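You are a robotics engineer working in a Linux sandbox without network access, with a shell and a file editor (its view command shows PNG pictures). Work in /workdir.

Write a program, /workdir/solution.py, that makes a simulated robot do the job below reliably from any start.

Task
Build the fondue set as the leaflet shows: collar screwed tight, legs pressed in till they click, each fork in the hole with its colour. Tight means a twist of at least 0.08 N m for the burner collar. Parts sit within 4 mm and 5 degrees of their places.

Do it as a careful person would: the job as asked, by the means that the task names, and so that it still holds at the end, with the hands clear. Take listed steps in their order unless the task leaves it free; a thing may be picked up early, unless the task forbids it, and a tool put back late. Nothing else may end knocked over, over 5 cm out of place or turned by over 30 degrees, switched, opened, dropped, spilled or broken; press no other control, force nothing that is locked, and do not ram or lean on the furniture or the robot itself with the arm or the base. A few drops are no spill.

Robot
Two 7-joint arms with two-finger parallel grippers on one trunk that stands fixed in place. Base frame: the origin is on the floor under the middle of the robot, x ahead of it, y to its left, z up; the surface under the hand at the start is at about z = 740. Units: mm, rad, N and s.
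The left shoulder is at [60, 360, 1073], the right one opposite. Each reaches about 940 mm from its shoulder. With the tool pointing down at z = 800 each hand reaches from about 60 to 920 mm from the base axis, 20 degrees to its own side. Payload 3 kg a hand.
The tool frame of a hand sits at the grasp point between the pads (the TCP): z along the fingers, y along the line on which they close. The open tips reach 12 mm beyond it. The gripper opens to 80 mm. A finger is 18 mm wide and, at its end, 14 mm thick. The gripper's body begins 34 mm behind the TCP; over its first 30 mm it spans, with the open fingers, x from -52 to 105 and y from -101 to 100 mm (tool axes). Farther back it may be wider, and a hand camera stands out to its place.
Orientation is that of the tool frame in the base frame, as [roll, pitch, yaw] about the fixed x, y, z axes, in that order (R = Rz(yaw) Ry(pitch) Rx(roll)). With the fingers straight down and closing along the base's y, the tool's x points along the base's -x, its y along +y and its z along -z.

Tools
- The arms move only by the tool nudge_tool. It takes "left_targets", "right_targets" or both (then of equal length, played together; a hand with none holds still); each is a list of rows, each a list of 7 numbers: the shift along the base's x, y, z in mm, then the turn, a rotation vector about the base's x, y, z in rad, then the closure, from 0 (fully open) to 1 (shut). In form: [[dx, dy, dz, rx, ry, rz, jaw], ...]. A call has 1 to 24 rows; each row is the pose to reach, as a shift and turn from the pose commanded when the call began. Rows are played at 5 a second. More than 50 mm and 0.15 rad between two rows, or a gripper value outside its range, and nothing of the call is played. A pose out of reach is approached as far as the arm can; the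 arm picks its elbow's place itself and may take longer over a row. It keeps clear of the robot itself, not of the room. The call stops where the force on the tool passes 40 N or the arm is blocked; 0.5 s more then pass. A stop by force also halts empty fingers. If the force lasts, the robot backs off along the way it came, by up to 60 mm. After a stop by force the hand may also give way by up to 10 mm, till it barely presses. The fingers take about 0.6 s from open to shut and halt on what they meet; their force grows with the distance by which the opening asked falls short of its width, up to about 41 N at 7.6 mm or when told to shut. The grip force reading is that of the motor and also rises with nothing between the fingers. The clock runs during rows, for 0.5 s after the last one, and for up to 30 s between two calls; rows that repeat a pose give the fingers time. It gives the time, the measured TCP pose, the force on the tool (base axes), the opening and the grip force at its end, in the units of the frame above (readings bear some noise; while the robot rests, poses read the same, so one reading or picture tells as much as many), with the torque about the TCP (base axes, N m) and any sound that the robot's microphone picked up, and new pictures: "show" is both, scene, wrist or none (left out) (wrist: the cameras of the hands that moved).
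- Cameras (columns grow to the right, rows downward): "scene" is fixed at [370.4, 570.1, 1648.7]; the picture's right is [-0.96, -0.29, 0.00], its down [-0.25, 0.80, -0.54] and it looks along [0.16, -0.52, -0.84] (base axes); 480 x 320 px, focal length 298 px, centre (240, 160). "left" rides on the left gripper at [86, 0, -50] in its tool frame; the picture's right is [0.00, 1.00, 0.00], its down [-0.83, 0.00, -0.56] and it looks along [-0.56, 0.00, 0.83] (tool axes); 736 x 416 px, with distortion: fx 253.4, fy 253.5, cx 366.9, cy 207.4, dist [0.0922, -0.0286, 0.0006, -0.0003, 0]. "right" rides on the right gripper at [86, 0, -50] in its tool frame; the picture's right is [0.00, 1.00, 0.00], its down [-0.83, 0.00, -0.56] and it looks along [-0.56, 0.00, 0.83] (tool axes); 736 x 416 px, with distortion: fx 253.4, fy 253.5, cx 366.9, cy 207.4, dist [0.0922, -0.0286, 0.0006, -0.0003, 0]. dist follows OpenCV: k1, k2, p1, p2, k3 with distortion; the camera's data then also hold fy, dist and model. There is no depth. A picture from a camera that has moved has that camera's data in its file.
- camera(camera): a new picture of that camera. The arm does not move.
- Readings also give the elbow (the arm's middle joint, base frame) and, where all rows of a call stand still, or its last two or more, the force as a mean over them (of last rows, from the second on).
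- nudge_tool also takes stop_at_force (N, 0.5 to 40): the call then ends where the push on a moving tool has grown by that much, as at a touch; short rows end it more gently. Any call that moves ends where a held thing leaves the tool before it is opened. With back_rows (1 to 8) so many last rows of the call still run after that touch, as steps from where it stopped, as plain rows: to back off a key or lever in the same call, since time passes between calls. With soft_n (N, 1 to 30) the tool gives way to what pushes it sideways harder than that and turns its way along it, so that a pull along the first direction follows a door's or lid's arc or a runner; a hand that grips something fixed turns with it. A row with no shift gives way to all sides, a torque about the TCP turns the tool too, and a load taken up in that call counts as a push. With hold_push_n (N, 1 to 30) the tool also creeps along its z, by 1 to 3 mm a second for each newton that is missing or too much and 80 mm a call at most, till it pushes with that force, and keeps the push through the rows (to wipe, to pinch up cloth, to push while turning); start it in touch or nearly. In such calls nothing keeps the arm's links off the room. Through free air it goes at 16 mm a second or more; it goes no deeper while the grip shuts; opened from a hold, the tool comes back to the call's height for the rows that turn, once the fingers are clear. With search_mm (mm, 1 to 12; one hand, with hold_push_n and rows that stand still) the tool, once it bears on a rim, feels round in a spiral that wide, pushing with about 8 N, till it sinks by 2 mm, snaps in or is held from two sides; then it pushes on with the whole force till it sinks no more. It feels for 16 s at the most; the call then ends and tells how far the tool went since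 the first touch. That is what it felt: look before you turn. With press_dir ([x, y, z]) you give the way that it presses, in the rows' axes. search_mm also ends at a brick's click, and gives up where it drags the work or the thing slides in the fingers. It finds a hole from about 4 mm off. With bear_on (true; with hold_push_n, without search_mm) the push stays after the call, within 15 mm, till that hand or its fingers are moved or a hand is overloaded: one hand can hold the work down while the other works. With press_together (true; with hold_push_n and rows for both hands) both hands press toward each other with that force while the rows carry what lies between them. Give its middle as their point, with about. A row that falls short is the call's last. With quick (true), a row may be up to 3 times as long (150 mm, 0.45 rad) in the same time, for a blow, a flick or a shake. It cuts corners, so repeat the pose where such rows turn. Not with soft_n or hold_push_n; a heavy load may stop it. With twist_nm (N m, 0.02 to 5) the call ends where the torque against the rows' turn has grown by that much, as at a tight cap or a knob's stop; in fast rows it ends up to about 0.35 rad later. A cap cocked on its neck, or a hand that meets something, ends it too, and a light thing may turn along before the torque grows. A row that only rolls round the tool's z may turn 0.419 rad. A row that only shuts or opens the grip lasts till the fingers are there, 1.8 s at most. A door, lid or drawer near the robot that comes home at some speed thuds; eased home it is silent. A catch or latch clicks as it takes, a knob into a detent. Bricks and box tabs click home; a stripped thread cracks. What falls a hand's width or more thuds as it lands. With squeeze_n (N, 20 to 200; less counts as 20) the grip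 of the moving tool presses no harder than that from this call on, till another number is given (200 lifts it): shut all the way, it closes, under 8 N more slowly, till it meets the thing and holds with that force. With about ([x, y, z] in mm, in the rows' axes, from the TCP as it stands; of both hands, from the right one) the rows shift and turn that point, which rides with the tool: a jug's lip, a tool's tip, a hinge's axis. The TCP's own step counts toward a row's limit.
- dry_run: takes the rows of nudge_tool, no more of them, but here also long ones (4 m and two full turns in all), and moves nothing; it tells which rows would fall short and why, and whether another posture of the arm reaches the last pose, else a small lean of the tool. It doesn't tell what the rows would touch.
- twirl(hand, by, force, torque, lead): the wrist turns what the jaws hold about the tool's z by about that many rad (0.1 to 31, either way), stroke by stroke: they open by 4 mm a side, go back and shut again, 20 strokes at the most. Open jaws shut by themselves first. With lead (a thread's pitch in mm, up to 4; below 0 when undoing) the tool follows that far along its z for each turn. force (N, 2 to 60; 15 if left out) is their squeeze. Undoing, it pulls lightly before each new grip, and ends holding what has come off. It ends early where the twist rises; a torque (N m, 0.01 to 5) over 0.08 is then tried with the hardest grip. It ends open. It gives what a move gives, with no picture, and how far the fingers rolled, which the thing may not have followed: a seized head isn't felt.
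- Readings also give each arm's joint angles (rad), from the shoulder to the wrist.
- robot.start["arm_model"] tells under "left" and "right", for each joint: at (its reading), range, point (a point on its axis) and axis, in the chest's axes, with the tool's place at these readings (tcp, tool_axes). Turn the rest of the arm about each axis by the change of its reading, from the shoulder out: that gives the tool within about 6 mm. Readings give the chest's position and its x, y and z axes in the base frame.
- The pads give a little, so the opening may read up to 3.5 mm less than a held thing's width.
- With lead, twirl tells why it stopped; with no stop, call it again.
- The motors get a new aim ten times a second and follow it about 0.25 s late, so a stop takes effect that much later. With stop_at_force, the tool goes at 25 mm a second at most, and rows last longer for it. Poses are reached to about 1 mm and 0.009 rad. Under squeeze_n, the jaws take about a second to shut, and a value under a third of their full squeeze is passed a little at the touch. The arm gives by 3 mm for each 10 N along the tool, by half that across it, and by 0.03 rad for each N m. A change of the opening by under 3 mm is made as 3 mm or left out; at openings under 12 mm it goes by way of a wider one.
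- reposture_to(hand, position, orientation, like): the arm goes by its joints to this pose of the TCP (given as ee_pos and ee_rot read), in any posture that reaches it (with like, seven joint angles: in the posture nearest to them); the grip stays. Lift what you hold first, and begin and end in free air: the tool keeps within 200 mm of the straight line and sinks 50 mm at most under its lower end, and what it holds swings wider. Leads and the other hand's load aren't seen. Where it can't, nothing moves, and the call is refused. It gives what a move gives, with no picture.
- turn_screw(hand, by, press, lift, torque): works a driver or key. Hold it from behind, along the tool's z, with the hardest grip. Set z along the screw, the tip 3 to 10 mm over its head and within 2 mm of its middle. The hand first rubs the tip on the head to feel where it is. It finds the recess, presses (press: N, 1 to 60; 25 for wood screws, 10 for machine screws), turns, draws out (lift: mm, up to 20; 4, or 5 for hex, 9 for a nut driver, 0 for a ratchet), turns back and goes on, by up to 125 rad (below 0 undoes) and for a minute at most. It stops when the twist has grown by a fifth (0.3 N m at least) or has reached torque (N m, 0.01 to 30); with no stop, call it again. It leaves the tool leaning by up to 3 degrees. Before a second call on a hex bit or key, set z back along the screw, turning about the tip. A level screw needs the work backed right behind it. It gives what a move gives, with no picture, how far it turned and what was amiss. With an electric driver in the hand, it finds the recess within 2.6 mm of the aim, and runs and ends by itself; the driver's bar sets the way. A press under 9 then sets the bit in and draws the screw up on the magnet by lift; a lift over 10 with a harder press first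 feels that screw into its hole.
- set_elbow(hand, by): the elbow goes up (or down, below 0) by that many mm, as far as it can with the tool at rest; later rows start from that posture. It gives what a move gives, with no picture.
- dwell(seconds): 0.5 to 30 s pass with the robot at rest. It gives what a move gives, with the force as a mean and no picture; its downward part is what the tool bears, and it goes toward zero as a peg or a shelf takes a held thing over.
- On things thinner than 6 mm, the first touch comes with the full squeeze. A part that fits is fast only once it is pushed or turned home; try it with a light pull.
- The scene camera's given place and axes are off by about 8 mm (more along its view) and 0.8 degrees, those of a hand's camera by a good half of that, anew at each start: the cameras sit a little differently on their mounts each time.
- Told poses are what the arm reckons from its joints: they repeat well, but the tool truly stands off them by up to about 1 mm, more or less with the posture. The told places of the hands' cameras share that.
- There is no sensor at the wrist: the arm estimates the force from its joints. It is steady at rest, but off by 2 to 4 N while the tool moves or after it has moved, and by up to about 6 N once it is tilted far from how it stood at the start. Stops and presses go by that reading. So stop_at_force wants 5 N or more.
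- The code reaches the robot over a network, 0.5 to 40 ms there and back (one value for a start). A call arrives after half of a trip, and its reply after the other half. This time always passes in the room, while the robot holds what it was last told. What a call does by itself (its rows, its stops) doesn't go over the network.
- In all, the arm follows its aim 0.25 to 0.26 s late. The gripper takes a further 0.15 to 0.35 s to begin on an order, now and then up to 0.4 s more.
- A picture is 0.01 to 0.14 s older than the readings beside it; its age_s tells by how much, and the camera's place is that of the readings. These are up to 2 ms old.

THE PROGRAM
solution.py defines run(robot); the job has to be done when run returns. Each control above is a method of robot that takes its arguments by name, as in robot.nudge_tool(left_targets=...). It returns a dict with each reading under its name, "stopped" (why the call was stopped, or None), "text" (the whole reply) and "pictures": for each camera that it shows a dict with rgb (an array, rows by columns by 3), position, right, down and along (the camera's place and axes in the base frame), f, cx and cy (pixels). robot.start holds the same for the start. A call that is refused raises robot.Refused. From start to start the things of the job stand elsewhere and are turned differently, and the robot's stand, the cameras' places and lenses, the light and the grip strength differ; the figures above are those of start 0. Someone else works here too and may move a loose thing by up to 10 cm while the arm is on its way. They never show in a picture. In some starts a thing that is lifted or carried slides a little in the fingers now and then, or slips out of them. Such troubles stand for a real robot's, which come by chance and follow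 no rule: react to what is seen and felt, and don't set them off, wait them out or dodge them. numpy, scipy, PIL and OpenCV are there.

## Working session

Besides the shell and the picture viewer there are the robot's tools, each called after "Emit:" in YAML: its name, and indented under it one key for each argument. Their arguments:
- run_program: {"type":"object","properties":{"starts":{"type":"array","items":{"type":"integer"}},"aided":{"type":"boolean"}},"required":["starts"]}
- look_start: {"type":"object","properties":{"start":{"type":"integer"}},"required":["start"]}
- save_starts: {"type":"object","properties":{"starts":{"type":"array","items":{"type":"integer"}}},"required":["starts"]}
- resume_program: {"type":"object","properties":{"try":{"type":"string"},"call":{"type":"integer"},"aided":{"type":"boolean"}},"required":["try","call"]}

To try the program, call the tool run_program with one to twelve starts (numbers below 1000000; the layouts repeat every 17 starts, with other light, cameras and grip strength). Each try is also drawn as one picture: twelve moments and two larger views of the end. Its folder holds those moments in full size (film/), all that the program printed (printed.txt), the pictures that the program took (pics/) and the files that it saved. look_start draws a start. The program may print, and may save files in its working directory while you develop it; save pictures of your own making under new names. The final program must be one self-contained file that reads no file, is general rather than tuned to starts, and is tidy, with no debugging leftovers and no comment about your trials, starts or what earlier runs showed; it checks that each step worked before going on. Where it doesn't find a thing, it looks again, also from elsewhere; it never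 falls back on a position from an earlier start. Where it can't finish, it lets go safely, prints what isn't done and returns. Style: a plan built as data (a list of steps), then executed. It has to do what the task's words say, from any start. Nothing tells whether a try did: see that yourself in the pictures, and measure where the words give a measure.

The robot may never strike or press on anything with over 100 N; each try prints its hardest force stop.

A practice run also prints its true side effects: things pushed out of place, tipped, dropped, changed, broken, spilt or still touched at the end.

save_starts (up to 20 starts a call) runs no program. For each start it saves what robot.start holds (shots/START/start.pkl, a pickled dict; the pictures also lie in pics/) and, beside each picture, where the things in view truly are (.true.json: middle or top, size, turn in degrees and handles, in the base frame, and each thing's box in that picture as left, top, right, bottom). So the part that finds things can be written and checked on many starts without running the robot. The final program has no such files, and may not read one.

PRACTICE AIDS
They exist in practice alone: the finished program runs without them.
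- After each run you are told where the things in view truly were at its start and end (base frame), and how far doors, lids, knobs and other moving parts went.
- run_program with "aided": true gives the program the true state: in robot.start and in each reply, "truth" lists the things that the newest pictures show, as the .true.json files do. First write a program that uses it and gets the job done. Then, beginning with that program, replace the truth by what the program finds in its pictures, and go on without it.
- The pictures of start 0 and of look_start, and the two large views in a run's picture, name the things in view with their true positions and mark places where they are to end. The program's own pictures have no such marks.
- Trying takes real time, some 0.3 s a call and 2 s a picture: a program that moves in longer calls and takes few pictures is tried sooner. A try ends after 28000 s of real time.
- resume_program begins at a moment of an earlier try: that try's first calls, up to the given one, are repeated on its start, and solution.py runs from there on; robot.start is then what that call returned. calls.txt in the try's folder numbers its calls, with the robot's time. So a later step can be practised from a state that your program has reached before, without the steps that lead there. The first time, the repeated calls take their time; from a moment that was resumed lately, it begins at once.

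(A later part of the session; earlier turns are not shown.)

View /workdir/tmp/a.png

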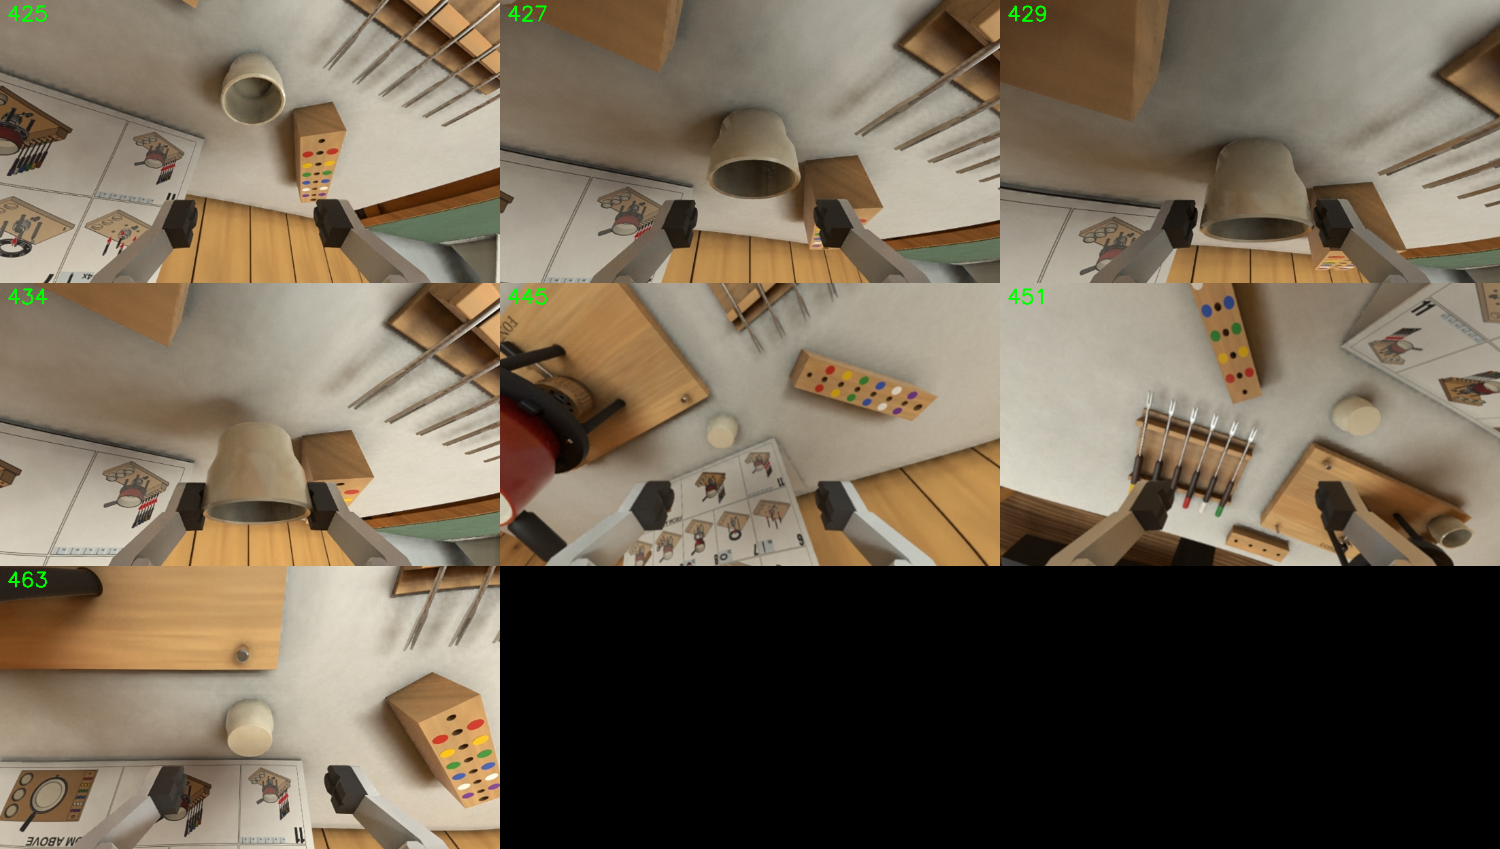

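```bash
cd /workdir; ls; ls dev; wc -l src/*.py; cat src/50_grips.py
```

```text
__pycache__
dev
pics
runs
shots
solution.py
src
start0
tmp
base0.py
build.sh
cal0.pkl
cals.pkl
cam0.py
creep.py
creep2.py
creep3.py
drops.py
e1.py
e2.py
e3.py
e4.py
e5.py
ed.py
ends.py
fake.py
fk2.py
fk3.py
fk4.py
fk5.py
fk6.py
fk7.py
fk8.py
forks.py
from.py
g1.py
g2.py
g27.py
g3.py
g4.py
gaps.py
guard.py
hook.py
lib.py
m1.py
m2.py
m3.py
m4.py
m5.py
meas.py
merits.py
moves.py
pos.pkl
rel.py
replay.py
resume.sh
show.py
show.sh
t1.py
t10.py
t11.py
t12.py
t13.py
t14.py
t15.py
t16.py
t17.py
t18.py
t19.py
t2.py
t20.py
t21.py
t22.py
t23.py
t24.py
t25.py
t26.py
t27.py
t28.py
t29.py
t3.py
t30.py
t31.py
t32.py
t33.py
t34.py
t35.py
t36.py
t37.py
t38.py
t39.py
t4.py
t40.py
t41.py
t42.py
t43.py
t5.py
t50.py
t51.py
t52.py
t53.py
t54.py
t55.py
t6.py
t60.py
t61.py
t62.py
t7.py
t70.py
t71.py
t72.py
t73.py
t74.py
t75.py
t76.py
t8.py
t80.py
t81.py
t82.py
t83.py
t84.py
t85.py
t86.py
t87.py
t88.py
t89.py
t9.py
t90.py
t91.py
tl.py
tr.py
v1.py
v2.py
v3.py
x1.py
x2.py
x3.py
x_corner.py
x_creep.py
x_flip.py
x_fork.py
x_pot.py
x_wall.py
   118 src/00_head.py
   213 src/10_parts.py
   367 src/20_vision.py
   214 src/30_arm.py
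   349 src/40_scene.py
   234 src/50_grips.py
   198 src/55_fallen.py
   266 src/60_skills.py
   361 src/70_job.py
  2320 total


# --------------------------------------------------------------------------------------------- grips

@dataclass(eq=False)
class Grip:
    pose: np.ndarray                # the tool's pose in the part's frame
    width: float                    # of the part between the pads
    opening: float                  # of the fingers on the way in and out
    cost: float


def grips(places, tips, width, spare, yaws=(0,), tilts=(0, 0.3, -0.3), cost=0.0):
    """Grips at each of the places (poses on the part's foot), with the fingertips at the height tips."""
    return [Grip(place @ shift(z=tips + 12 * np.cos(tilt) + 9 * abs(np.sin(tilt))) @ turn(Z, yaw) @ turn(Y, tilt) @ DOWN,
                 width, width + spare, cost + 1.5 * abs(tilt)) for place, yaw, tilt in product(places, yaws, tilts)]


def rim(radius, *degrees):
    """Places on a circle, with their y along the radius."""
    return [turn(Z, np.radians(angle - 90)) @ shift(y=radius) for angle in degrees]


def slant_grips(heights, degrees, width, spare, cost=0.0, yaws=(0,)):
    """Grips on a part's axis, from along it (0 degrees) to across it and beyond; above 0 the camera is toward its top."""
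    return [Grip(shift(z=height) @ turn(Z, yaw) @ turn(Y, np.radians(angle)) @ DOWN @ shift(z=-4), width, width + spare,
                 cost + max(height - 170, 0) / 80) for height, angle, yaw in product(heights, degrees, yaws)]


def lying_grips(heights, tilts, cost, yaws=(0, np.pi), tips=(1.7,), width=2 * ROD_RADIUS):
    """Grips on a leg or a fork that lies on a top, with the fingertips just clear of that."""
    return [replace(grip, pose=inverse(shift(height, 0, ROD_RADIUS) @ LYING) @ grip.pose)
            for height, tip in product(heights, tips) for grip in grips(MIDDLE, tip, width, 14, yaws, tilts, cost + tip - tips[0])]


MIDDLE, BOTH_WAYS = [np.eye(4)], (0, np.pi)
GRIPS = {
    BURNER: grips(MIDDLE, 15, 53, 16, np.radians([0, 30, -30, 180, 150, -150])),
    CUP: grips(MIDDLE, 25, 44, 16),
    COLLAR: grips(MIDDLE, 11, 58, 16, tilts=(0,)) + grips(MIDDLE, 11, 58, 16, tilts=(0.3, -0.3), cost=20),
    SNUFFER: grips(MIDDLE, 12, 16, 16),
    LEG: grips(MIDDLE, 68, 12.4, 14, tilts=(0, 0.25, -0.25)) + lying_grips((78,), (0, 0.35, -0.35, 0.7, -0.7), 2),
    RING: grips(rim(60, 22.5, 67.5), 2, 32, 14, BOTH_WAYS, (0, 0.15, -0.15)),
    # The pot's wall has twelve flats; on a corner between two, the pads would turn it.
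    POT: [grip for degrees, cost in ((45, 0), (75, 0.3), (105, 0.3), (135, 0.3), (165, 0.9))
          for grip in grips(rim(68, degrees, -degrees), 52, 3, 18, BOTH_WAYS, cost=cost)],
    BOWL: grips(MIDDLE, 25, 56, 12, tilts=(0, 0.3, -0.3, 0.55, -0.55, 0.8, -0.8))
    + grips(rim(26.4, 90), 27, 3, 12, BOTH_WAYS, cost=0.4),
    RAIL: [grip for x in (0, -20, -40, -55, -70, -85, 40, 55, 70, 85)
           for grip in grips([shift(x)], 24, 44, 14, BOTH_WAYS, (0, 0.35, -0.35, 0.6, -0.6, 0.8, -0.8), abs(x) / 30)],
    # At 74 degrees the hand's camera sees the tines and the hole between the fingers.
    **dict.fromkeys(FORKS.values(), slant_grips((203, 188, 170, 152, 137), (74,), 12.3, 7) + lying_grips((200, 175, 150), (-0.28,), 0.8, (0,))
                    + slant_grips((200, 145), (105, 90, 60, 45, -90, -70, -50), 12.3, 7, 3) + lying_grips((200, 150), (0, 0.5, -0.5), 3.5)),
}
GRIPS[RAIL] += [replace(grip, pose=grip.pose @ turn(X, side), cost=grip.cost + 1.5)
                for grip in GRIPS[RAIL] if grip.pose[2, 2] < -0.9 for side in (0.12, -0.12)]
# Grips that only serve to get a fallen part onto a clear spot, or back onto its foot.
SLANTS = [side * angle for side in (1, -1) for angle in (22, 30, 38, 46, 54, 64, 76, 90, 105, 120, 135, 150, 165, 180)]
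RESCUE_GRIPS = {
    **GRIPS,
    BURNER: slant_grips((14,), SLANTS, 53, 14, 0, np.arange(24) * np.pi / 12),
    CUP: slant_grips((18,), SLANTS, 44, 14),
    COLLAR: slant_grips((14,), SLANTS, 58, 14, 0, (0, np.pi / 12)),
    SNUFFER: slant_grips((21,), SLANTS, 16, 14) + slant_grips((8,), SLANTS, 34, 14, 1),
    BOWL: slant_grips((30, 21), SLANTS, 56, 14),
    # To turn the rail over, it is stood on end and gripped anew across its other faces.
    RAIL: GRIPS[RAIL] + [replace(grip, pose=roll @ grip.pose) for roll in RAIL_TURNS[:4] for x, tilt in product((-85, -65, 65, 85), (0.5, 0.8, 1.05))
                         for grip in grips([shift(x)], 18, 44, 14, (0,), (tilt * np.sign(x),), 2)
                         + grips([shift(x)], 18, 44, 14, (np.pi,), (-tilt * np.sign(x),), 2)],
    LEG: lying_grips((16, 24, 35, 52, 70, 81, 89), np.linspace(-1, 1, 9), 0, tips=(1.7, 4.2)),
    **dict.fromkeys(FORKS.values(), lying_grips((130, 145, 160, 175, 190, 206), np.linspace(-1, 1, 9), 0, tips=(1.7, 4.2))
                    + lying_grips((105, 85, 65), np.linspace(-0.9, 0.9, 7), 3, width=3)),
}


def clear_of_itself(choices):
    """Leaves out the grips in which the hand would meet the part anywhere but between the fingers."""
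    def fits(tree, grip):
        return tree.query(apply(grip.pose, PALM))[0].min() > 4 and tree.query(apply(grip.pose, hand_skin(grip.opening)))[0].min() > 1

    return {kind: list(filter(partial(fits, cKDTree(kind.skin)), choice)) for kind, choice in choices.items()}


GRIPS, RESCUE_GRIPS = clear_of_itself(GRIPS), clear_of_itself(RESCUE_GRIPS)
STANDOFF = 100.0
LEAST_SPARE = 6.0       # by so much the fingers are wider open than the part, where there is no room for more


class Stance:
    """The ways in which an arm might hold a part at one pose: each grip with each turn that leaves the part the same.

    The costs come from the joints at first; the clearance is added only for the ways that get checked.
    """

    def __init__(self, room, kind, pose, choice, tried=()):
        self.room, self.choice = room, choice
        count = kind.folds or 24
        if not kind.folds and lean(pose) > 0.2:
            pose = pose @ turn(Z, np.arctan2(pose[2, 1], pose[2, 0]))
        self.poses = pose @ turn(Z, np.arange(count) * 2 * np.pi / count)
        self.tools = self.poses @ np.array([grip.pose for grip in choice])[:, None]
        self.costs, self.checked = np.full(self.tools.shape[:2], np.inf), set()
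        self.postures = np.zeros(self.costs.shape + (2, 7))
        level = (self.tools[..., 2, 2] < 0.15) & (np.abs(self.tools[..., 2, 1]) < 0.13)
        if level.any():
            arm, tools = room.arm, self.tools[level]
            joints, leeway = arm.solve(tools)
            above, leeway_above = arm.track(raised(tools, STANDOFF), joints)
            leeway = np.minimum(leeway, leeway_above + 0.02)
            costs = 5 * np.maximum(0.35 - leeway, 0) + 0.1 * np.abs(joints[:, 6] - (arm.low[6] + arm.high[6]) / 2) - 0.2 * joints[:, 3]
            costs += 0.003 * np.maximum(-arm.side * spot(tools)[:, 1] - 100, 0)
            self.costs[level], self.postures[level] = np.where(leeway > 0.06, costs + 0.6, np.inf), np.stack([joints, above], 1)
        self.costs += [[0.8 * tried.count((room.arm, grip))] for grip in choice]
        if kind in FORKS.values() and lean(pose) < 0.2:     # a fork stands steadiest if the hand is in line with the rail
            self.costs += 6 * np.abs(self.tools[..., :3, 1] @ room.scene.board.pose[:3, 0])

    def check(self, way):
        """Adds the clearance to the cost of a way; tells whether that was news."""
        if way in self.checked:
            return False
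        self.checked.add(way)
        heights = np.array([3, 12, 35, 65, STANDOFF])
        low, high = self.postures[way]
        skin = hand_skin(self.choice[way[0]].width + LEAST_SPARE)
        gaps = self.room.gaps(raised(self.tools[way], heights), low + np.outer(heights / STANDOFF, high - low), skin, 12)
        clear = gaps.min() >= 2 and apply(self.tools[way], skin)[:, 2].min() > self.room.scene.floor + 0.5
        self.costs[way] += 0.2 * (12 - gaps[1:].min()) + max(4 - gaps.min(), 0) if clear else np.inf
        return True


@dataclass
class Hold:
    """A way to hold a part at a pose."""
    arm: Arm
    grip: Grip
    pose: np.ndarray
    posture: np.ndarray             # of the arm, STANDOFF above that
    cost: float


def cheapest(*stances):
    """The Hold at the first stance whose grip suits all the stances best, or None."""
    first = stances[0]
    while True:
        totals = sum(stance.costs.min(1) for stance in stances) + [grip.cost for grip in first.choice]
        best = np.argmin(totals)
        if np.isinf(totals[best]):
            return None
        ways = [(best, np.argmin(stance.costs[best])) for stance in stances]
        if not any([stance.check(way) for stance, way in zip(stances, ways)]):
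            return Hold(first.room.arm, first.choice[best], first.poses[ways[0][1]], first.postures[ways[0]][1], totals[best])


def best_of(holds):
    return min(filter(None, holds), key=lambda hold: hold.cost, default=None)


def free_spots(scene, thing, wish, pitch=None):
    """Poses in which the thing could rest on a clear part of the table, the nearest to a wished place first."""
    kind = thing.kind
    rest = turn(Y, np.pi / 2 * (kind in RODS) if pitch is None else pitch)
    rest = raised(rest, -apply(rest, kind.skin)[:, 2].min())
    yaws = np.arange(1 if kind.folds != 1 and lean(rest) < 0.1 else 12) * np.pi / 6
    x, y, yaw = (grid.ravel() for grid in np.meshgrid(np.arange(scene.low[0] + 50, 820, 35), np.arange(-560, 600, 35), yaws))
    poses = shift(x, y, scene.level) @ turn(Z, yaw) @ shift(*-apply(rest, [kind.middle])[0, :2]) @ rest
    outline = apply(poses, kind.skin[::1 + len(kind.skin) // 40])
    tree = cKDTree(np.concatenate([other.cloud[::3, :2] for other in scene.others(thing)]))
    gaps = np.minimum(tree.query(outline[..., :2], distance_upper_bound=50)[0], outline[..., 0] - scene.low[0]).min(-1).clip(0, 50)
    costs = length(np.c_[x, y] - wish[:2]) - 4 * gaps
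    return poses[gaps > 22][np.argsort(costs[gaps > 22])]


def some_of(spots, count):
    """The first few spots, and ever fewer of the later ones."""
    picks = (np.arange(count) ** 1.6).astype(int)
    return spots[picks[picks < len(spots)]]


def stances(scene, thing, pose, choice=None, obstacles=None):
    """The Stance of each arm at a pose of the thing."""
    return [Stance(Room(scene, arm, obstacles or scene.others(thing), mind_partner=False), thing.kind, pose,
                   choice or GRIPS[thing.kind], thing.tried if pose is thing.pose else ()) for arm in scene.arms]


def plan_carry(scene, thing, goal, later=None):
    """How to take a thing to its goal: (Hold, None), or (Hold, pose on the table) if it has to be set down first.

    With later, the other things as they will stand by then, only such a first move is meant for now.
    """
    if thing.toppled:
        raise Refusal("it has fallen over")
    picks, puts = stances(scene, thing, thing.pose), stances(scene, thing, goal, obstacles=later)
    for put in puts:
        put.costs += max(thing.fitters.count(put.room.arm) - 1, 0)
    direct = best_of(map(cheapest, stances(scene, thing, thing.pose, obstacles=later) if later else picks, puts))
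    firsts, lasts = best_of(map(cheapest, picks)), best_of(map(cheapest, puts))
    if not lasts:
        raise Hopeless("no hand can put it in place")
    if not firsts:
        raise Refusal("no hand can take it")
    best, stop, worth = direct, None, direct.cost - 1.2 if direct else np.inf
    for tried, pose in enumerate(some_of(free_spots(scene, thing, (thing.centre + spot(goal)) / 2 - (80, 0, 0)), 90)):
        if worth < lasts.cost + 0.7 + 0.05 * tried:
            break
        stops = stances(scene, thing, pose, obstacles=later)
        second = best_of(map(cheapest, stops, puts))
        if second and second.cost < worth:
            first = best_of(map(cheapest, picks, stances(scene, thing, pose) if later else stops))
            if first and first.cost - firsts.cost < worth:
                best, stop, worth = first, pose, max(second.cost, first.cost - firsts.cost)
    if not best:
        raise Refusal("there is no way to carry it")
    return best, stop


def plan_rescue(scene, thing, least=0):
    """How to get a fallen thing onto a clear spot at least so far off: (Hold, pose there), or None.

    A toppled one goes onto its foot, else onto the edge of that, from where it rights itself, else onto its side or end.
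    """
    choice = RESCUE_GRIPS[thing.kind]
    picks = stances(scene, thing, thing.pose, choice)
    if not best_of(map(cheapest, picks)):
        return None
    wish = (thing.centre + (scene.low[0] + 180, 0, 0)) / 2
    upright = stances(scene, thing, free_spots(scene, thing, wish)[0], choice)
    for pitch in (None,) if not thing.toppled else (0, np.pi / 2, -np.pi / 2) if thing.kind is RAIL else (0, 0.4, np.pi / 2):
        spots = free_spots(scene, thing, wish, pitch)
        for pose in some_of(spots[length(spot(spots) - thing.centre) > least], 20 if pitch else 8):
            stops = stances(scene, thing, pose, choice)
            hold = best_of(map(cheapest, picks, stops))
            if hold and (lean(pose) < 1 or not thing.toppled or best_of(map(cheapest, stops, upright))):
                return hold, pose
    return None
```

```bash
cd /workdir; cat src/60_skills.py
```

```text
# -------------------------------------------------------------------------------------------- skills

def track(scene, thing, views, mm=4.0, least=PRESENT):
    """Refits a thing near where it was, if the views bear that out; returns the guess."""
    guess = scene.fit(views, Guess(thing.looks, thing.pose, (mm, mm, 0.7, 0.005, 0.005, mm / thing.kind.radius)), thing)
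    if not guess.refuted(least):
        thing.pose = guess.best
        scene.place_board(scene.board.pose)
    return guess


def refresh(scene, view, *known):
    """Refits the loose things near the camera, which may have been nudged."""
    for thing in scene.others(*known):
        if thing.seat is None and thing.kind.outlines and length(thing.centre - spot(view.camera)) < 260:
            track(scene, thing, [view], 1.5, SURE)


def fairness(views, kind, usual, poses):
    """Makes poses count for less where less of the part would show than in any of the usual ones."""
    shown, least = (sum(view.edge_support(kind.edges, each)[1] for view in views) for each in (poses, usual))
    return np.minimum(1, shown / (np.min(least) + 1e-6))


def slid_poses(arm, widest, farthest):
    """The poses of the held thing if it has slid down in the fingers, swung by up to the widest angle
    and slid toward the fingertips by up to the farthest way."""
    ranges = np.arange(-6 - arm.slide, 36 - arm.slide / 2, 1.5), np.arange(-widest, widest, 0.02), np.arange(0, farthest + 1, 2)
    drop, swing, ahead = (grid.ravel() for grid in np.meshgrid(*ranges))
    slides = np.outer(drop, unit(-arm.pose[2, :3] * (1, 0, 1))) + np.outer(ahead, Z)
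    return arm.pose @ shift(*slides.T) @ turn(Y, swing) @ inverse(arm.grip)


def gauge_grip(scene, arm, views):
    """Measures how the held thing lies in the fingers; returns the guess that fits. The first view is the hand's own."""
    thing, tool, alone, is_fork = arm.held, arm.pose, len(views) == 1, arm.held.kind in FORKS.values()
    if is_fork:
        views = views[1:]       # its own hand's camera sees it end on
        slack = (1.5, 0.7, 1.5, 0.03, 0.025, 0.03) if len(views) > 1 else (1.5, 0.4, 1.5, 0.004, 0.025, 0.004)
    else:
        slack = (2, 0.7, 2, 0.05, 0.04, 0.07) if arm.opening < 8 else (1.5, 0.5, 1.5, 0.012, 0.025, 0.012)
    kept = Guess(thing.looks, thing.pose, np.multiply(slack, (0.3, 1, 0.3, 0.7, 0.3, 0.7) if alone and arm.opening > 8 else 1), frame=tool)
    if alone and arm.blind:
        return kept
    fair = partial(fairness, views, kept.kind, tool @ inverse(np.array([arm.grip, arm.first_grip])))
    guess, merit = kept, (scene.fit(views, kept, thing).merit or 0) * fair(kept.best)
    if len(views) > is_fork:
        looser = slack if is_fork else (*slack[:5], 0.07)
        poses = slid_poses(arm, 0.4 if alone else 1.2, 10 * is_fork)
        slid = poses[np.argmax(likeness(views, kept.kind, poses, close=True) * fair(poses))]
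        moved = scene.fit(views, Guess(kept.kind, slid, looser, frame=tool), thing)
        if (moved.merit or 0) * fair(moved.best) > max(merit + (0.1 if arm.slide < 6 else 0.02), PRESENT + 0.05):
            guess, merit = moved, moved.merit
    if merit > LIKELY:
        arm.finds_held_at(guess.best)
    else:
        kept.change[:] = 0
    return guess


def widest_opening(scene, thing, hold):
    """The opening of the fingers for the way down to a thing, as wide as its neighbours allow."""
    room, openings = Room(scene, hold.arm, scene.others(thing), False), np.linspace(hold.grip.opening, hold.grip.width + LEAST_SPARE, 5)
    tools = raised(hold.pose @ hold.grip.pose, np.array([3, 12, 35]))
    gaps = np.array([room.distances(apply(tools, hand_skin(opening)), 3.5).min() for opening in openings])
    return openings[np.argmax(gaps > gaps[-1] - 0.1)]


def peg_is_thick(views, leg_pose):
    """Tells whether the peg at a leg's foot shows outlines 8 mm apart rather than 6; its glints count for little."""
    across, axis, odds = np.arange(-6, 6.1, 0.2), apply(leg_pose, np.outer(np.arange(1.5, 8, 0.5), Z)), 0
    for view in views:
        sideways = unit(np.cross(leg_pose[:3, 2], spot(view.camera) - spot(leg_pose)))
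        pixels, seen = view.sight(axis[:, None] + np.outer(across, sideways))
        colours = cv2.remap(view.image, pixels.astype(np.float32), None, cv2.INTER_CUBIC).mean(0)
        change = length(np.gradient(colours - 0.7 * colours.mean(1, keepdims=True), axis=0)) + 1e-3
        thick, thin = (np.interp(np.linspace(-0.8, 0.8, 9) + [[-r], [r]], across, change).prod(0).max() for r in (4.1, 2.9))
        odds += (seen.mean() > 0.9) * (np.log(thick / thin) + 0.8)
    return odds > 0


def check_ends(views, leg):
    """Makes sure that a lying leg has its foot where it is thought to be: the peg there is the thicker one."""
    near, far = sorted((leg.pose, leg.pose @ END_FOR_END), key=lambda pose: length(spot(pose) - spot(views[-1].camera)))
    believed, leg.pose = leg.pose, near if peg_is_thick(views, near) else far
    if leg.pose is not believed:
        raise Trouble("it lies the other way round")


def take_hold(scene, thing, hold):
    """Comes down on a thing, looking at it all the way, and grips it."""
    arm, grip, opening = hold.arm, hold.grip, widest_opening(scene, thing, hold)
    if any(each.held for each in scene.arms):
        raise Trouble("a hand is not free")
    park(scene, scene.partner(arm))
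    thing.pose = planned = hold.pose
    thing.tried.append((arm, grip))
    thing.places.append(planned)
    arm.set_opening(opening)
    travel(scene, arm, raised(planned @ grip.pose, STANDOFF), hold.posture)
    above, least, views = thing.cloud[:, 2].max() - spot(planned @ grip.pose)[2] + 24, PRESENT - 0.07 * thing.doubts, []
    for height in (above, 0, 0):
        views.append(scene.look(arm))
        seen = track(scene, thing, views[-1:], least=least)
        gone = (seen.merit or 0) < least if height and not thing.toppled else seen.refuted(min(least, ABSENT))
        if gone or length(thing.centre - apply(planned, [thing.kind.middle])[0]) > 10:
            thing.lost, thing.doubts = True, thing.doubts + 1
            raise Trouble("it is not where it was")
        track(scene, thing, views[-2:], 1.5)
        goal = raised(thing.pose @ grip.pose, height)
        if height:
            refresh(scene, views[-1], thing)
            arm.move(goal)
        elif length(spot(goal) - spot(arm.pose)) > 1.5:
            over = raised(goal, spot(arm.pose)[2] - spot(goal)[2])
            if length(spot(over) - spot(arm.pose)) > 1.5:
                arm.move(over, 5)
            if arm.feel(goal):
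                thing.lost = True
                raise Trouble("the fingers met something")
    if thing.kind is LEG and lean(thing.pose) > 0.6:
        check_ends(views, thing)
    arm.set_opening(0, squeeze_n=20 if thing.kind is CUP else 200)
    if not max(grip.width - 5, 1.5) < arm.opening < grip.width + 4:
        arm.set_opening(opening)
        thing.lost = True
        raise Trouble("the fingers missed it")
    taken = inverse(thing.pose) @ arm.pose
    taken = taken @ shift(y=spot(inverse(taken) @ grip.pose)[1])
    arm.grip = arm.first_grip = swung(taken, np.cross(taken[:3, 1], unit(grip.pose[:3, 1] * (1, 1, 0))), spot(taken))
    arm.held, arm.span, arm.sounds = thing, arm.opening, ""


def pick(scene, thing, hold):
    take_hold(scene, thing, hold)
    hold.arm.move(raised(hold.arm.pose, 35), 12)
    view = scene.look(hold.arm)
    gauge_grip(scene, hold.arm, [view])
    refresh(scene, view, thing)


def hold_at(scene, arm, goal):
    """How the arm can put the held thing at a goal as it lies in the fingers, or None."""
    room = Room(scene, arm, scene.others(arm.held), mind_partner=False)
    return cheapest(Stance(room, arm.held.kind, goal, [Grip(arm.grip, arm.opening - 2, arm.opening, 0)]))


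def bring_over(scene, arm, goal, height):
    """Carries the held thing to a height above its goal; returns the goal, turned as suits the arm."""
    hold = hold_at(scene, arm, goal)
    if not hold:
        raise Trouble("it cannot be put there as it lies in the fingers")
    arm.held.places.append(hold.pose)
    travel(scene, arm, raised(hold.pose @ arm.grip, height), hold.posture)
    return hold.pose


def let_go(scene, arm):
    """Opens the fingers a little and, with the other hand out of the way, lifts them clear."""
    thing, arm.held = arm.held, None
    if arm.jaw == 1:
        arm.set_opening(arm.opening + 12)
    park(scene, scene.partner(arm))
    arm.move(raised(arm.pose, thing.cloud[:, 2].max() - spot(arm.pose)[2] + 60), 15)


def set_down(scene, arm, goal):
    """Puts the held thing on the table."""
    goal = bring_over(scene, arm, goal, 25)
    gauge_grip(scene, arm, [scene.look(arm)])
    arm.move(raised(goal @ arm.grip, 8))
    arm.feel(raised(goal @ arm.grip, -4), 6, 2)
    arm.held.pose, arm.held.tried = goal, []
    let_go(scene, arm)


def put_aside(scene, arm):
    """Frees the hand: puts what it holds on the nearest clear part of the table that it can reach."""
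    thing = arm.held
    goals = (goal for pitch in (None, np.pi / 2)[:1 + (thing.kind in TUMBLED)]
             for goal in some_of(free_spots(scene, thing, thing.centre, pitch), 100) if hold_at(scene, arm, goal))
    for _, goal in zip(range(3), goals):
        with suppress(Trouble):
            set_down(scene, arm, goal)
        if not arm.held:
            return


def abandon(scene, arm):
    """If the fingers pinch something, lowers it till it bears on what is under it, and opens them."""
    if arm.jaw == 1 and arm.opening > SHUT:
        arm.feel(raised(arm.pose, scene.level + 15 - spot(arm.pose)[2]), 6)
        arm.held = None
        arm.set_opening(arm.opening + 12)


def drag(scene, thing, hold, stroke):
    """Presses the shut fingers lightly on a lying leg or fork and draws them along."""
    arm, press = hold.arm, hold.pose @ hold.grip.pose
    park(scene, scene.partner(arm))
    arm.set_opening(0)
    travel(scene, arm, raised(press, STANDOFF), hold.posture)
    arm.move(raised(press, 45))
    if arm.feel(raised(press, -9), 6, 3) and spot(arm.pose)[2] < spot(press)[2] + 5:
        arm.play(raised(arm.pose, -np.array([1.0, 2, 2])))
        arm.feel(shift(*stroke) @ arm.pose, 20, 3)
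    thing.lost = True
    arm.move(raised(arm.pose, 60), 10)
    find_again(scene, thing)


def rescue(scene, thing):
    """Moves a thing that lies badly to a clear spot. If no hand can do that, it is dragged, or a loose part close to it is moved."""
    tree = cKDTree(thing.cloud)
    gaps = {part: tree.query(part.cloud)[0].min() for part in scene.things if part.seat is None and part.kind in GRIPS}
    for part in sorted(gaps, key=gaps.get):
        if gaps[part] < 45 and (plan := plan_rescue(scene, part, 0 if part is thing else 130)):
            hold, stop = plan
            pick(scene, part, hold)
            set_down(scene, hold.arm, stop)
            return find_again(scene, part)
        if part is thing and thing.kind in RODS and abs(thing.pose[2, 2]) < 0.2 and (plan := plan_drag(scene, thing)):
            return drag(scene, thing, *plan)
    raise Hopeless("no hand can take it")


def lift_clear(scene, arm):
    """Raises a hand that is near something; by feel, if no way up is sure to be free."""
    if Room(scene, arm, scene.others(arm.held)).gaps(arm.pose[None], arm.joints[None], moving_skin(arm), 20)[0] < 20:
        for goal in raised(arm.pose, np.array([100, 60, 30])):
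            with suppress(Trouble):
                return travel(scene, arm, goal, arm.track(goal[None], arm.joints[None])[0][0])
        arm.feel(raised(arm.pose, 60))


def regain(scene, keep_hold):
    """After a mishap: lifts the hands, frees them unless they are to keep hold, and finds what has been lost."""
    for thing in scene.lost():
        let_sink(scene, thing)
    for arm in scene.arms:
        if not arm.held:
            abandon(scene, arm)         # the fingers may have caught the end of what slipped
        lift_clear(scene, arm)
    for arm in scene.arms:
        if arm.held and not keep_hold:
            put_aside(scene, arm)
    for thing in scene.lost():
        find_again(scene, thing)


PATIENCE = 5400.0       # s after which nothing is tried a second time


def persist(scene, action, thing, *arguments, attempts=10):
    """Does something to a thing, with fresh attempts after mishaps."""
    for attempt in range(attempts):
        try:
            if attempt or scene.lost() or any(arm.held for arm in scene.arms):
                regain(scene, keep_hold=attempt % 2 == 1)
            return action(scene, thing, *arguments)
        except Trouble as trouble:
            print(f"Mishap with the {thing.kind.name}: {trouble}.")
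            if attempt == attempts - 1 or isinstance(trouble, Hopeless) or scene.time > PATIENCE:
                raise
```

```bash
cd /workdir; cat src/70_job.py
```

```text
# ------------------------------------------------------------------------------------------ assembly

@dataclass(eq=False)
class Fitting:
    """Where a part belongs and how it gets there."""
    kind: Kind
    seat: np.ndarray                # the part's place in the board's frame
    entry: float                    # how far above that it is clear of what takes it
    base: tuple = (BOARD,)          # the parts on which it is lined up
    stops: tuple = (-4, 3)          # between which heights above its seat it comes to rest if it has gone in
    fasten: callable = None
    settle: callable = None         # the last touch before the fingers leave it
    leans: bool = False             # its hole leaves it so much play that it does not stay upright
    limits: tuple = (3, 0.06)       # how far it may be off, sideways and in angle

    def goal(self, scene):
        return scene.board.pose @ self.seat

    def occupant(self, scene):
        return next((thing for thing in scene.built(self.kind) if length(spot(thing.seat) - spot(self.seat)) < 1), None)

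    def miss(self, scene, pose):
        """How far a pose is from the seat: sideways, in height and in angle."""
        off, folds = inverse(self.goal(scene)) @ pose, self.kind.folds
        yaw = np.angle(np.exp(1j * folds * heading(off))) / folds if folds and not self.fasten else 0
        return length(spot(off)[:2]), spot(off)[2], np.hypot(lean(off), yaw)

    def accepts(self, scene, pose):
        sideways, height, angle = self.miss(scene, pose)
        return sideways < self.limits[0] and abs(height) < 3 + 2 * self.leans and angle < self.limits[1]


def gauge_base(scene, fitting, views):
    """A guess about the board's pose, as told by the parts on which the fitting builds."""
    board, parts = scene.board, scene.built(*fitting.base)
    base = Kind("base", np.concatenate([apply(part.seat, part.kind.skin) for part in parts]),
                [placed(part.seat, part.kind.edges) for part in parts],
                [(colour, apply(part.seat, points)) for part in parts for colour, points in part.kind.swatches])
    track(scene, board, views[:1], 2)
    guess = scene.fit(views, Guess(base, board.pose, (1.5, 1.5, 0.7, 0.003, 0.003, 0.01)), *parts)
    if guess.refuted(LIKELY):
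        guess.change[:] = 0
        if len(views) > 2 and track(scene, board, views, least=LIKELY).refuted(LIKELY - 0.1 * board.doubts):
            board.lost, board.doubts = True, board.doubts + 1
            raise Trouble("the board is not where it was")
    return guess


def line_up(scene, arm, fitting, seat, helpings):
    """Brings the held thing just over its seat by eye; returns the seat's pose.

    The other hand lends so many views, and more where the thing or its base is hard to make out.
    """
    thing, helper, goal, views = arm.held, scene.partner(arm), scene.board.pose @ seat, []
    for _ in range(5):
        views = [scene.look(arm)] + [scene.look(helper) for _ in views[1:2]]
        with suppress(Refusal):
            while len(views) <= helpings:
                views.append(look_at(scene, helper, spot(raised(goal, fitting.entry + 12)), views[-1:]))
        for view in views[1:]:
            view.slack = 3 * view.slack
        held, base = gauge_grip(scene, arm, views), gauge_base(scene, fitting, views)
        if held.refuted(LIKELY + 0.08 * (len(views) == 2)) or base.refuted(LIKELY):
            if helpings < 2:
                helpings += 1
                continue
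            if fitting.leans and held.refuted(LIKELY) and len(thing.fitters) < 3:
                regain(scene, keep_hold=False)
                raise Trouble("it cannot be made out in the fingers")
        elif len(views) > 1:
            adjust(views, [held, base], (1.8, 1.3, 1.0))
            arm.finds_held_at(held.best)
        goal = base.best @ seat
        off = inverse(raised(goal, fitting.entry + 7)) @ thing.pose
        if length(spot(off) * (1, 1, 0.5)) < 2.5 and lean(off) < 0.03:
            break
        if lean(off) > 0.15:
            raise Trouble("it has swung in the fingers")
        arm.move(raised(goal @ arm.grip, fitting.entry + 7), 10)
    return goal


TAPS = np.r_[[np.zeros(3)], hoop(1.0, 0, 5), hoop(1.9, 0, 8)][:, :2]       # where the way in is felt for
CORNER = np.array([-1.0, 1.0, 0.0])     # the way, in the board's frame, in which the forks are made to lean


def way_down(scene, fitting, goal):
    """The poses of a thing in short steps from over its seat to under it.

    A fork cannot stay upright in its wide, square hole. It leans the least with its foot near the corner into which
    it falls, so it is led there, and stops just short of the bottom.
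    """
    if not fitting.leans:
        return raised(goal, np.arange(fitting.entry + 1.5, -13, -2.5))
    heights, corner = np.r_[spread_over(fitting.entry + 1.5, 3, 2.5), 3], rotate(scene.board.pose, CORNER)
    shares = np.interp(heights, (8, 36), (1, 0))
    feet = spot(goal) + np.outer(heights, Z) + np.outer(shares, 2.4 * corner)
    return shift(*feet.T) @ turn(np.cross(Z, 0.013 * corner), shares) @ shift(*-spot(goal)) @ goal


def insert(scene, arm, fitting):
    """Lines the held thing up over its seat and lowers it by feel; returns the seat, turned as the thing is."""
    thing, (lowest, highest) = arm.held, fitting.stops
    thing.fitters.append(arm)
    seat = inverse(scene.board.pose) @ bring_over(scene, arm, fitting.goal(scene), fitting.entry + 45)
    for attempt in range(3):
        goal = line_up(scene, arm, fitting, seat, min(arm.blind + attempt, 2))
        for x, y in TAPS if attempt else TAPS[:6]:
            arm.move(shift(x, y, fitting.entry + 4) @ goal @ arm.grip, 5)
            arm.play(way_down(scene, fitting, shift(x, y) @ goal) @ arm.grip, stop_at_force=7)
            height = spot(thing.pose)[2] - spot(goal)[2]
            if lowest < height < highest:
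                return seat
            arm.move(raised(arm.pose, max(fitting.entry + 4 - height, 4)), 8)
            if height <= lowest:
                break
    regain(scene, keep_hold=False)
    raise Trouble("it does not go in")


def screw_tight(arm):
    """Screws the collar down till the twist stops it twice running."""
    collar, arm.held, stops = arm.held, None, 0
    try:
        for _ in range(5):
            reply = arm.call("twirl", hand=arm.name, by=22, force=20, torque=0.15, lead=3)
            stops = stops + 1 if "twist at the wrist rose" in reply["text"] else 0
            if stops == 2:
                return
        raise Trouble("it does not get tight")
    finally:
        arm.held, arm.jaw = collar, 1 - arm.opening / FULL_OPENING


def press_home(arm):
    """Presses a leg down till it clicks; without a click, a light pull tells whether it is fast."""
    def clicked():
        return "snap" in arm.sounds or "click" in arm.sounds

    arm.stay(8, hold_push_n=30, press_dir=[0, 0, -1])
    if not clicked():
        arm.feel(raised(arm.pose, -26), 38, 2)
    arm.ease_off()
    if not clicked():
        start = arm.pose
        fast = arm.feel(raised(start, 7), 6, 1)
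        arm.feel(start, 6, 2)
        if not fast:
            if max(map(lean, arm.held.places)) > 0.6:       # it was picked up lying, so it is upside down now
                arm.finds_held_at(arm.held.pose @ END_FOR_END)
            raise Trouble("it does not click")


def take_up_play(scene, arm):
    """Pushes the rail against its pins the way the forks will push it, so that it cannot shift under those that stand."""
    arm.play(shift(*np.outer((0.8, 1.7, 1.7, 1.7), rotate(scene.board.pose, CORNER)).T) @ arm.pose)


def stand_free(scene, arm):
    """Opens the fingers while they press a fork lightly down, so that its foot cannot kick out."""
    arm.play(raised(arm.pose, -np.array([1.5, 3, 4, 5, 5])))
    fork_, arm.held = arm.held, None
    arm.set_opening(arm.opening + 24)
    arm.held = fork_


def spun_pose(scene, thing, views):
    """The thing's pose, turned about its axis to where its handle shows."""
    poses = thing.pose @ turn(Z, np.linspace(-0.6, 0.6, 61))
    scene.expose(views, thing)
    return poses[np.argmax(likeness(views, thing.kind, poses, close=True) * fairness(views, thing.kind, thing.pose, poses))]


def confirm(scene, fitting, thing, views):
    """Checks by eye that a thing sits in its place; where the views leave doubt, it adds some from other sides."""
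    for extra in range(4):
        if len(views) > fitting.leans:
            track(scene, scene.board, views, 2)
            if fitting.leans:
                guess = Guess(thing.kind, thing.pose, (1, 1, 1.5, 0.06, 0.06, 0.01), frame=raised(thing.pose, fitting.entry / 2))
            else:
                pose = spun_pose(scene, thing, views) if thing.kind is POT else thing.pose
                guess = Guess(thing.kind, pose, (2, 2, 2, 0.03, 0.03, 0.16 if fitting.fasten else 0.05))
            present = (scene.fit(views, guess, thing).merit or 0) > PRESENT - 0.03 * extra
            if present and fitting.accepts(scene, guess.best):
                return scene.set_seat(thing, thing.seat @ turn(Z, guess.change[5]))
        if extra < 3:
            views = views[-2:] + [look_at(scene, nearest_arm(scene, thing.centre), thing.centre, views[-1:] * extra, (200, 260, 330))]
    scene.set_seat(thing, None)
    thing.pose, thing.lost = guess.best, not present
    raise Trouble("it does not sit right")


def fetch(scene, thing, goal):
    """Takes a thing up with a grip that suits its goal, by way of the table if need be; returns the arm."""
    for arm in scene.arms:
        if arm.held is thing:
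            return arm
    for _ in range(6):
        try:
            hold, stop = plan_carry(scene, thing, goal)
        except Refusal:
            rescue(scene, thing)
            continue
        pick(scene, thing, hold)
        if stop is None:
            return hold.arm
        set_down(scene, hold.arm, stop)
    raise Trouble("no grip suits its place")


def grip_in_place(scene, thing):
    """Grips a thing where it stands; returns the arm."""
    hold = best_of(map(cheapest, stances(scene, thing, thing.pose)))
    if not hold:
        raise Trouble("no hand can take it")
    take_hold(scene, thing, hold)
    return hold.arm


def put_in(scene, thing, fitting):
    """Builds one thing in and checks it. What stands in its place already is at most gripped anew, to be fastened."""
    sideways, height, angle = fitting.miss(scene, thing.pose)
    if thing.seat is not None or not fitting.fasten and fitting.accepts(scene, thing.pose):
        scene.set_seat(thing, fitting.seat)
        return confirm(scene, fitting, thing, [])
    if fitting.fasten and sideways < 3 and height < fitting.stops[1] and angle < 0.08:
        arm, seat = grip_in_place(scene, thing), fitting.seat
    else:
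        arm = fetch(scene, thing, fitting.goal(scene))
        seat = insert(scene, arm, fitting)
    try:
        if fitting.fasten:
            if min(length(spot(grip.pose) - spot(arm.grip)) for grip in GRIPS[thing.kind] if not grip.cost) > 8:
                raise Trouble("it needs a better grip")
            park(scene, scene.partner(arm))
            fitting.fasten(arm)
        if fitting.settle:
            fitting.settle(scene, arm)
        scene.set_seat(thing, seat)
    finally:
        if arm.held:
            let_go(scene, arm)
    confirm(scene, fitting, thing, [scene.look(arm)])


def nearest(things, kind, goal):
    loose = (thing for thing in things if thing.kind is kind and thing.seat is None)
    return min(loose, key=lambda thing: (thing.put_off, length(thing.centre - spot(goal))))


def build_in(scene, fittings):
    """Builds in the parts of one step; one that fails is tried again after the others."""
    for last_turn in (len(fittings) == 1, True):
        for fitting in fittings:
            if not fitting.occupant(scene):
                thing = nearest(scene.things, fitting.kind, fitting.goal(scene))
                try:
                    persist(scene, put_in, thing, fitting)
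                except Trouble:
                    thing.put_off = True
                    if last_turn:
                        raise


def move_closer(scene, thing, goal, built):
    """Moves a thing to where it can still be fetched once the built things stand."""
    hold, stop = plan_carry(scene, thing, goal, built)
    if stop is not None:
        pick(scene, thing, hold)
        set_down(scene, hold.arm, stop)


def bring_near(scene, fittings):
    """Moves those parts of the coming steps to the front that the stand and the pot would bar the way to."""
    later = list(scene.things)
    for fitting in fittings:
        goal = fitting.goal(scene)
        thing = nearest(later, fitting.kind, goal)
        later.remove(thing)
        if fitting.kind in (BOWL, RAIL):
            with suppress(Trouble):
                persist(scene, move_closer, thing, goal, later, attempts=4)
        later.append(Thing(fitting.kind, goal, fitting.seat))


def look_over(sights, scene, fittings):
    """Checks once more, looking at some points over the board, parts that only lie in their places; puts right what has come out."""
    views = []
    for point in apply(scene.board.pose, sights):
        for _ in range(2):
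            with suppress(Trouble):
                views.append(look_at(scene, nearest_arm(scene, point), point, views[-1:], (260, 330, 400)))
    for fitting in fittings:
        with suppress(Trouble):
            confirm(scene, fitting, fitting.occupant(scene), views)
    build_in(scene, fittings)


# ---------------------------------------------------------------------------------------------- plan

@dataclass
class Step:
    title: str
    action: callable
    fittings: list = ()


LID = [Fitting(SNUFFER, shift(z=28.5), 7, (COLLAR,))]
LEGS = [Fitting(LEG, shift(x, y, -10), 10, stops=(-2, 5.5), fasten=press_home) for x, y in SOCKETS]
POT_RING = [Fitting(RING, shift(z=85), 12, (LEG,))]
CHEESE_POT = [Fitting(POT, shift(z=94.7) @ turn(Z, np.radians(-20)), 10, (RING,), (-9, 6))]
BOWLS = [Fitting(BOWL, shift(x, -135, -RECESS_DEPTH), 12) for x in (0, 66, -66)]
FORK_RAIL = [Fitting(RAIL, shift(y=145), 16, settle=take_up_play)]
FORK_SET = [Fitting(FORKS[colour], shift(x, 145, 0), 45, (RAIL,), (0, 30), settle=stand_free, leans=True, limits=(5, 0.15))
            for colour, x in reversed(RAIL_HOLES.items())]

PLAN = [
    Step("find the parts", lambda scene, _: survey(scene)),
    Step("set the burner bowl into the board", build_in, [Fitting(BURNER, shift(z=-RECESS_DEPTH), 12)]),
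    Step("put the fuel cup into the burner bowl", build_in, [Fitting(CUP, shift(z=-8), 22, (BURNER,))]),
    Step("screw the collar tight", build_in, [Fitting(COLLAR, shift(z=9.5), 16, (BURNER, CUP), (3, 9), screw_tight)]),
    Step("put the snuffer on", build_in, LID),
    Step("bring far parts within reach", bring_near, LEGS + POT_RING + CHEESE_POT + BOWLS + FORK_RAIL),
    Step("press the legs in", build_in, LEGS),
    Step("see that the snuffer still sits", partial(look_over, [(0, 0, 40)]), LID),
    Step("lay the ring on the legs", build_in, POT_RING),
    Step("set the pot on the middle of the ring", build_in, [replace(CHEESE_POT[0], limits=(2.5, 0.05))]),
    Step("set the pickle bowls into the board", build_in, BOWLS),
    Step("set the fork rail on its pins", build_in, FORK_RAIL),
    Step("stand each fork in the hole of its colour", build_in, FORK_SET),
    Step("look the set over", partial(look_over, [(0, 145, 90), (0, -100, 40)]), CHEESE_POT + BOWLS + FORK_RAIL + FORK_SET),
]


def withdraw(scene):
    """Leaves the hands empty and clear of the work."""
    for arm in scene.arms:
        with suppress(Trouble):
            if arm.held:
                put_aside(scene, arm)
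            abandon(scene, arm)
            lift_clear(scene, arm)
    for arm in scene.arms * 3:
        with suppress(Trouble):
            park(scene, arm)


def run(robot):
    scene = Scene(robot)
    for index, step in enumerate(PLAN):
        try:
            step.action(scene, step.fittings)
        except Exception as trouble:        # whatever it was, the hands still have to let go and get clear
            print(f"Stopped, because {trouble}. Not done:", "; ".join(step.title for step in PLAN[index:]))
            break
    else:
        print("The fondue set is built.")
    withdraw(scene)
```

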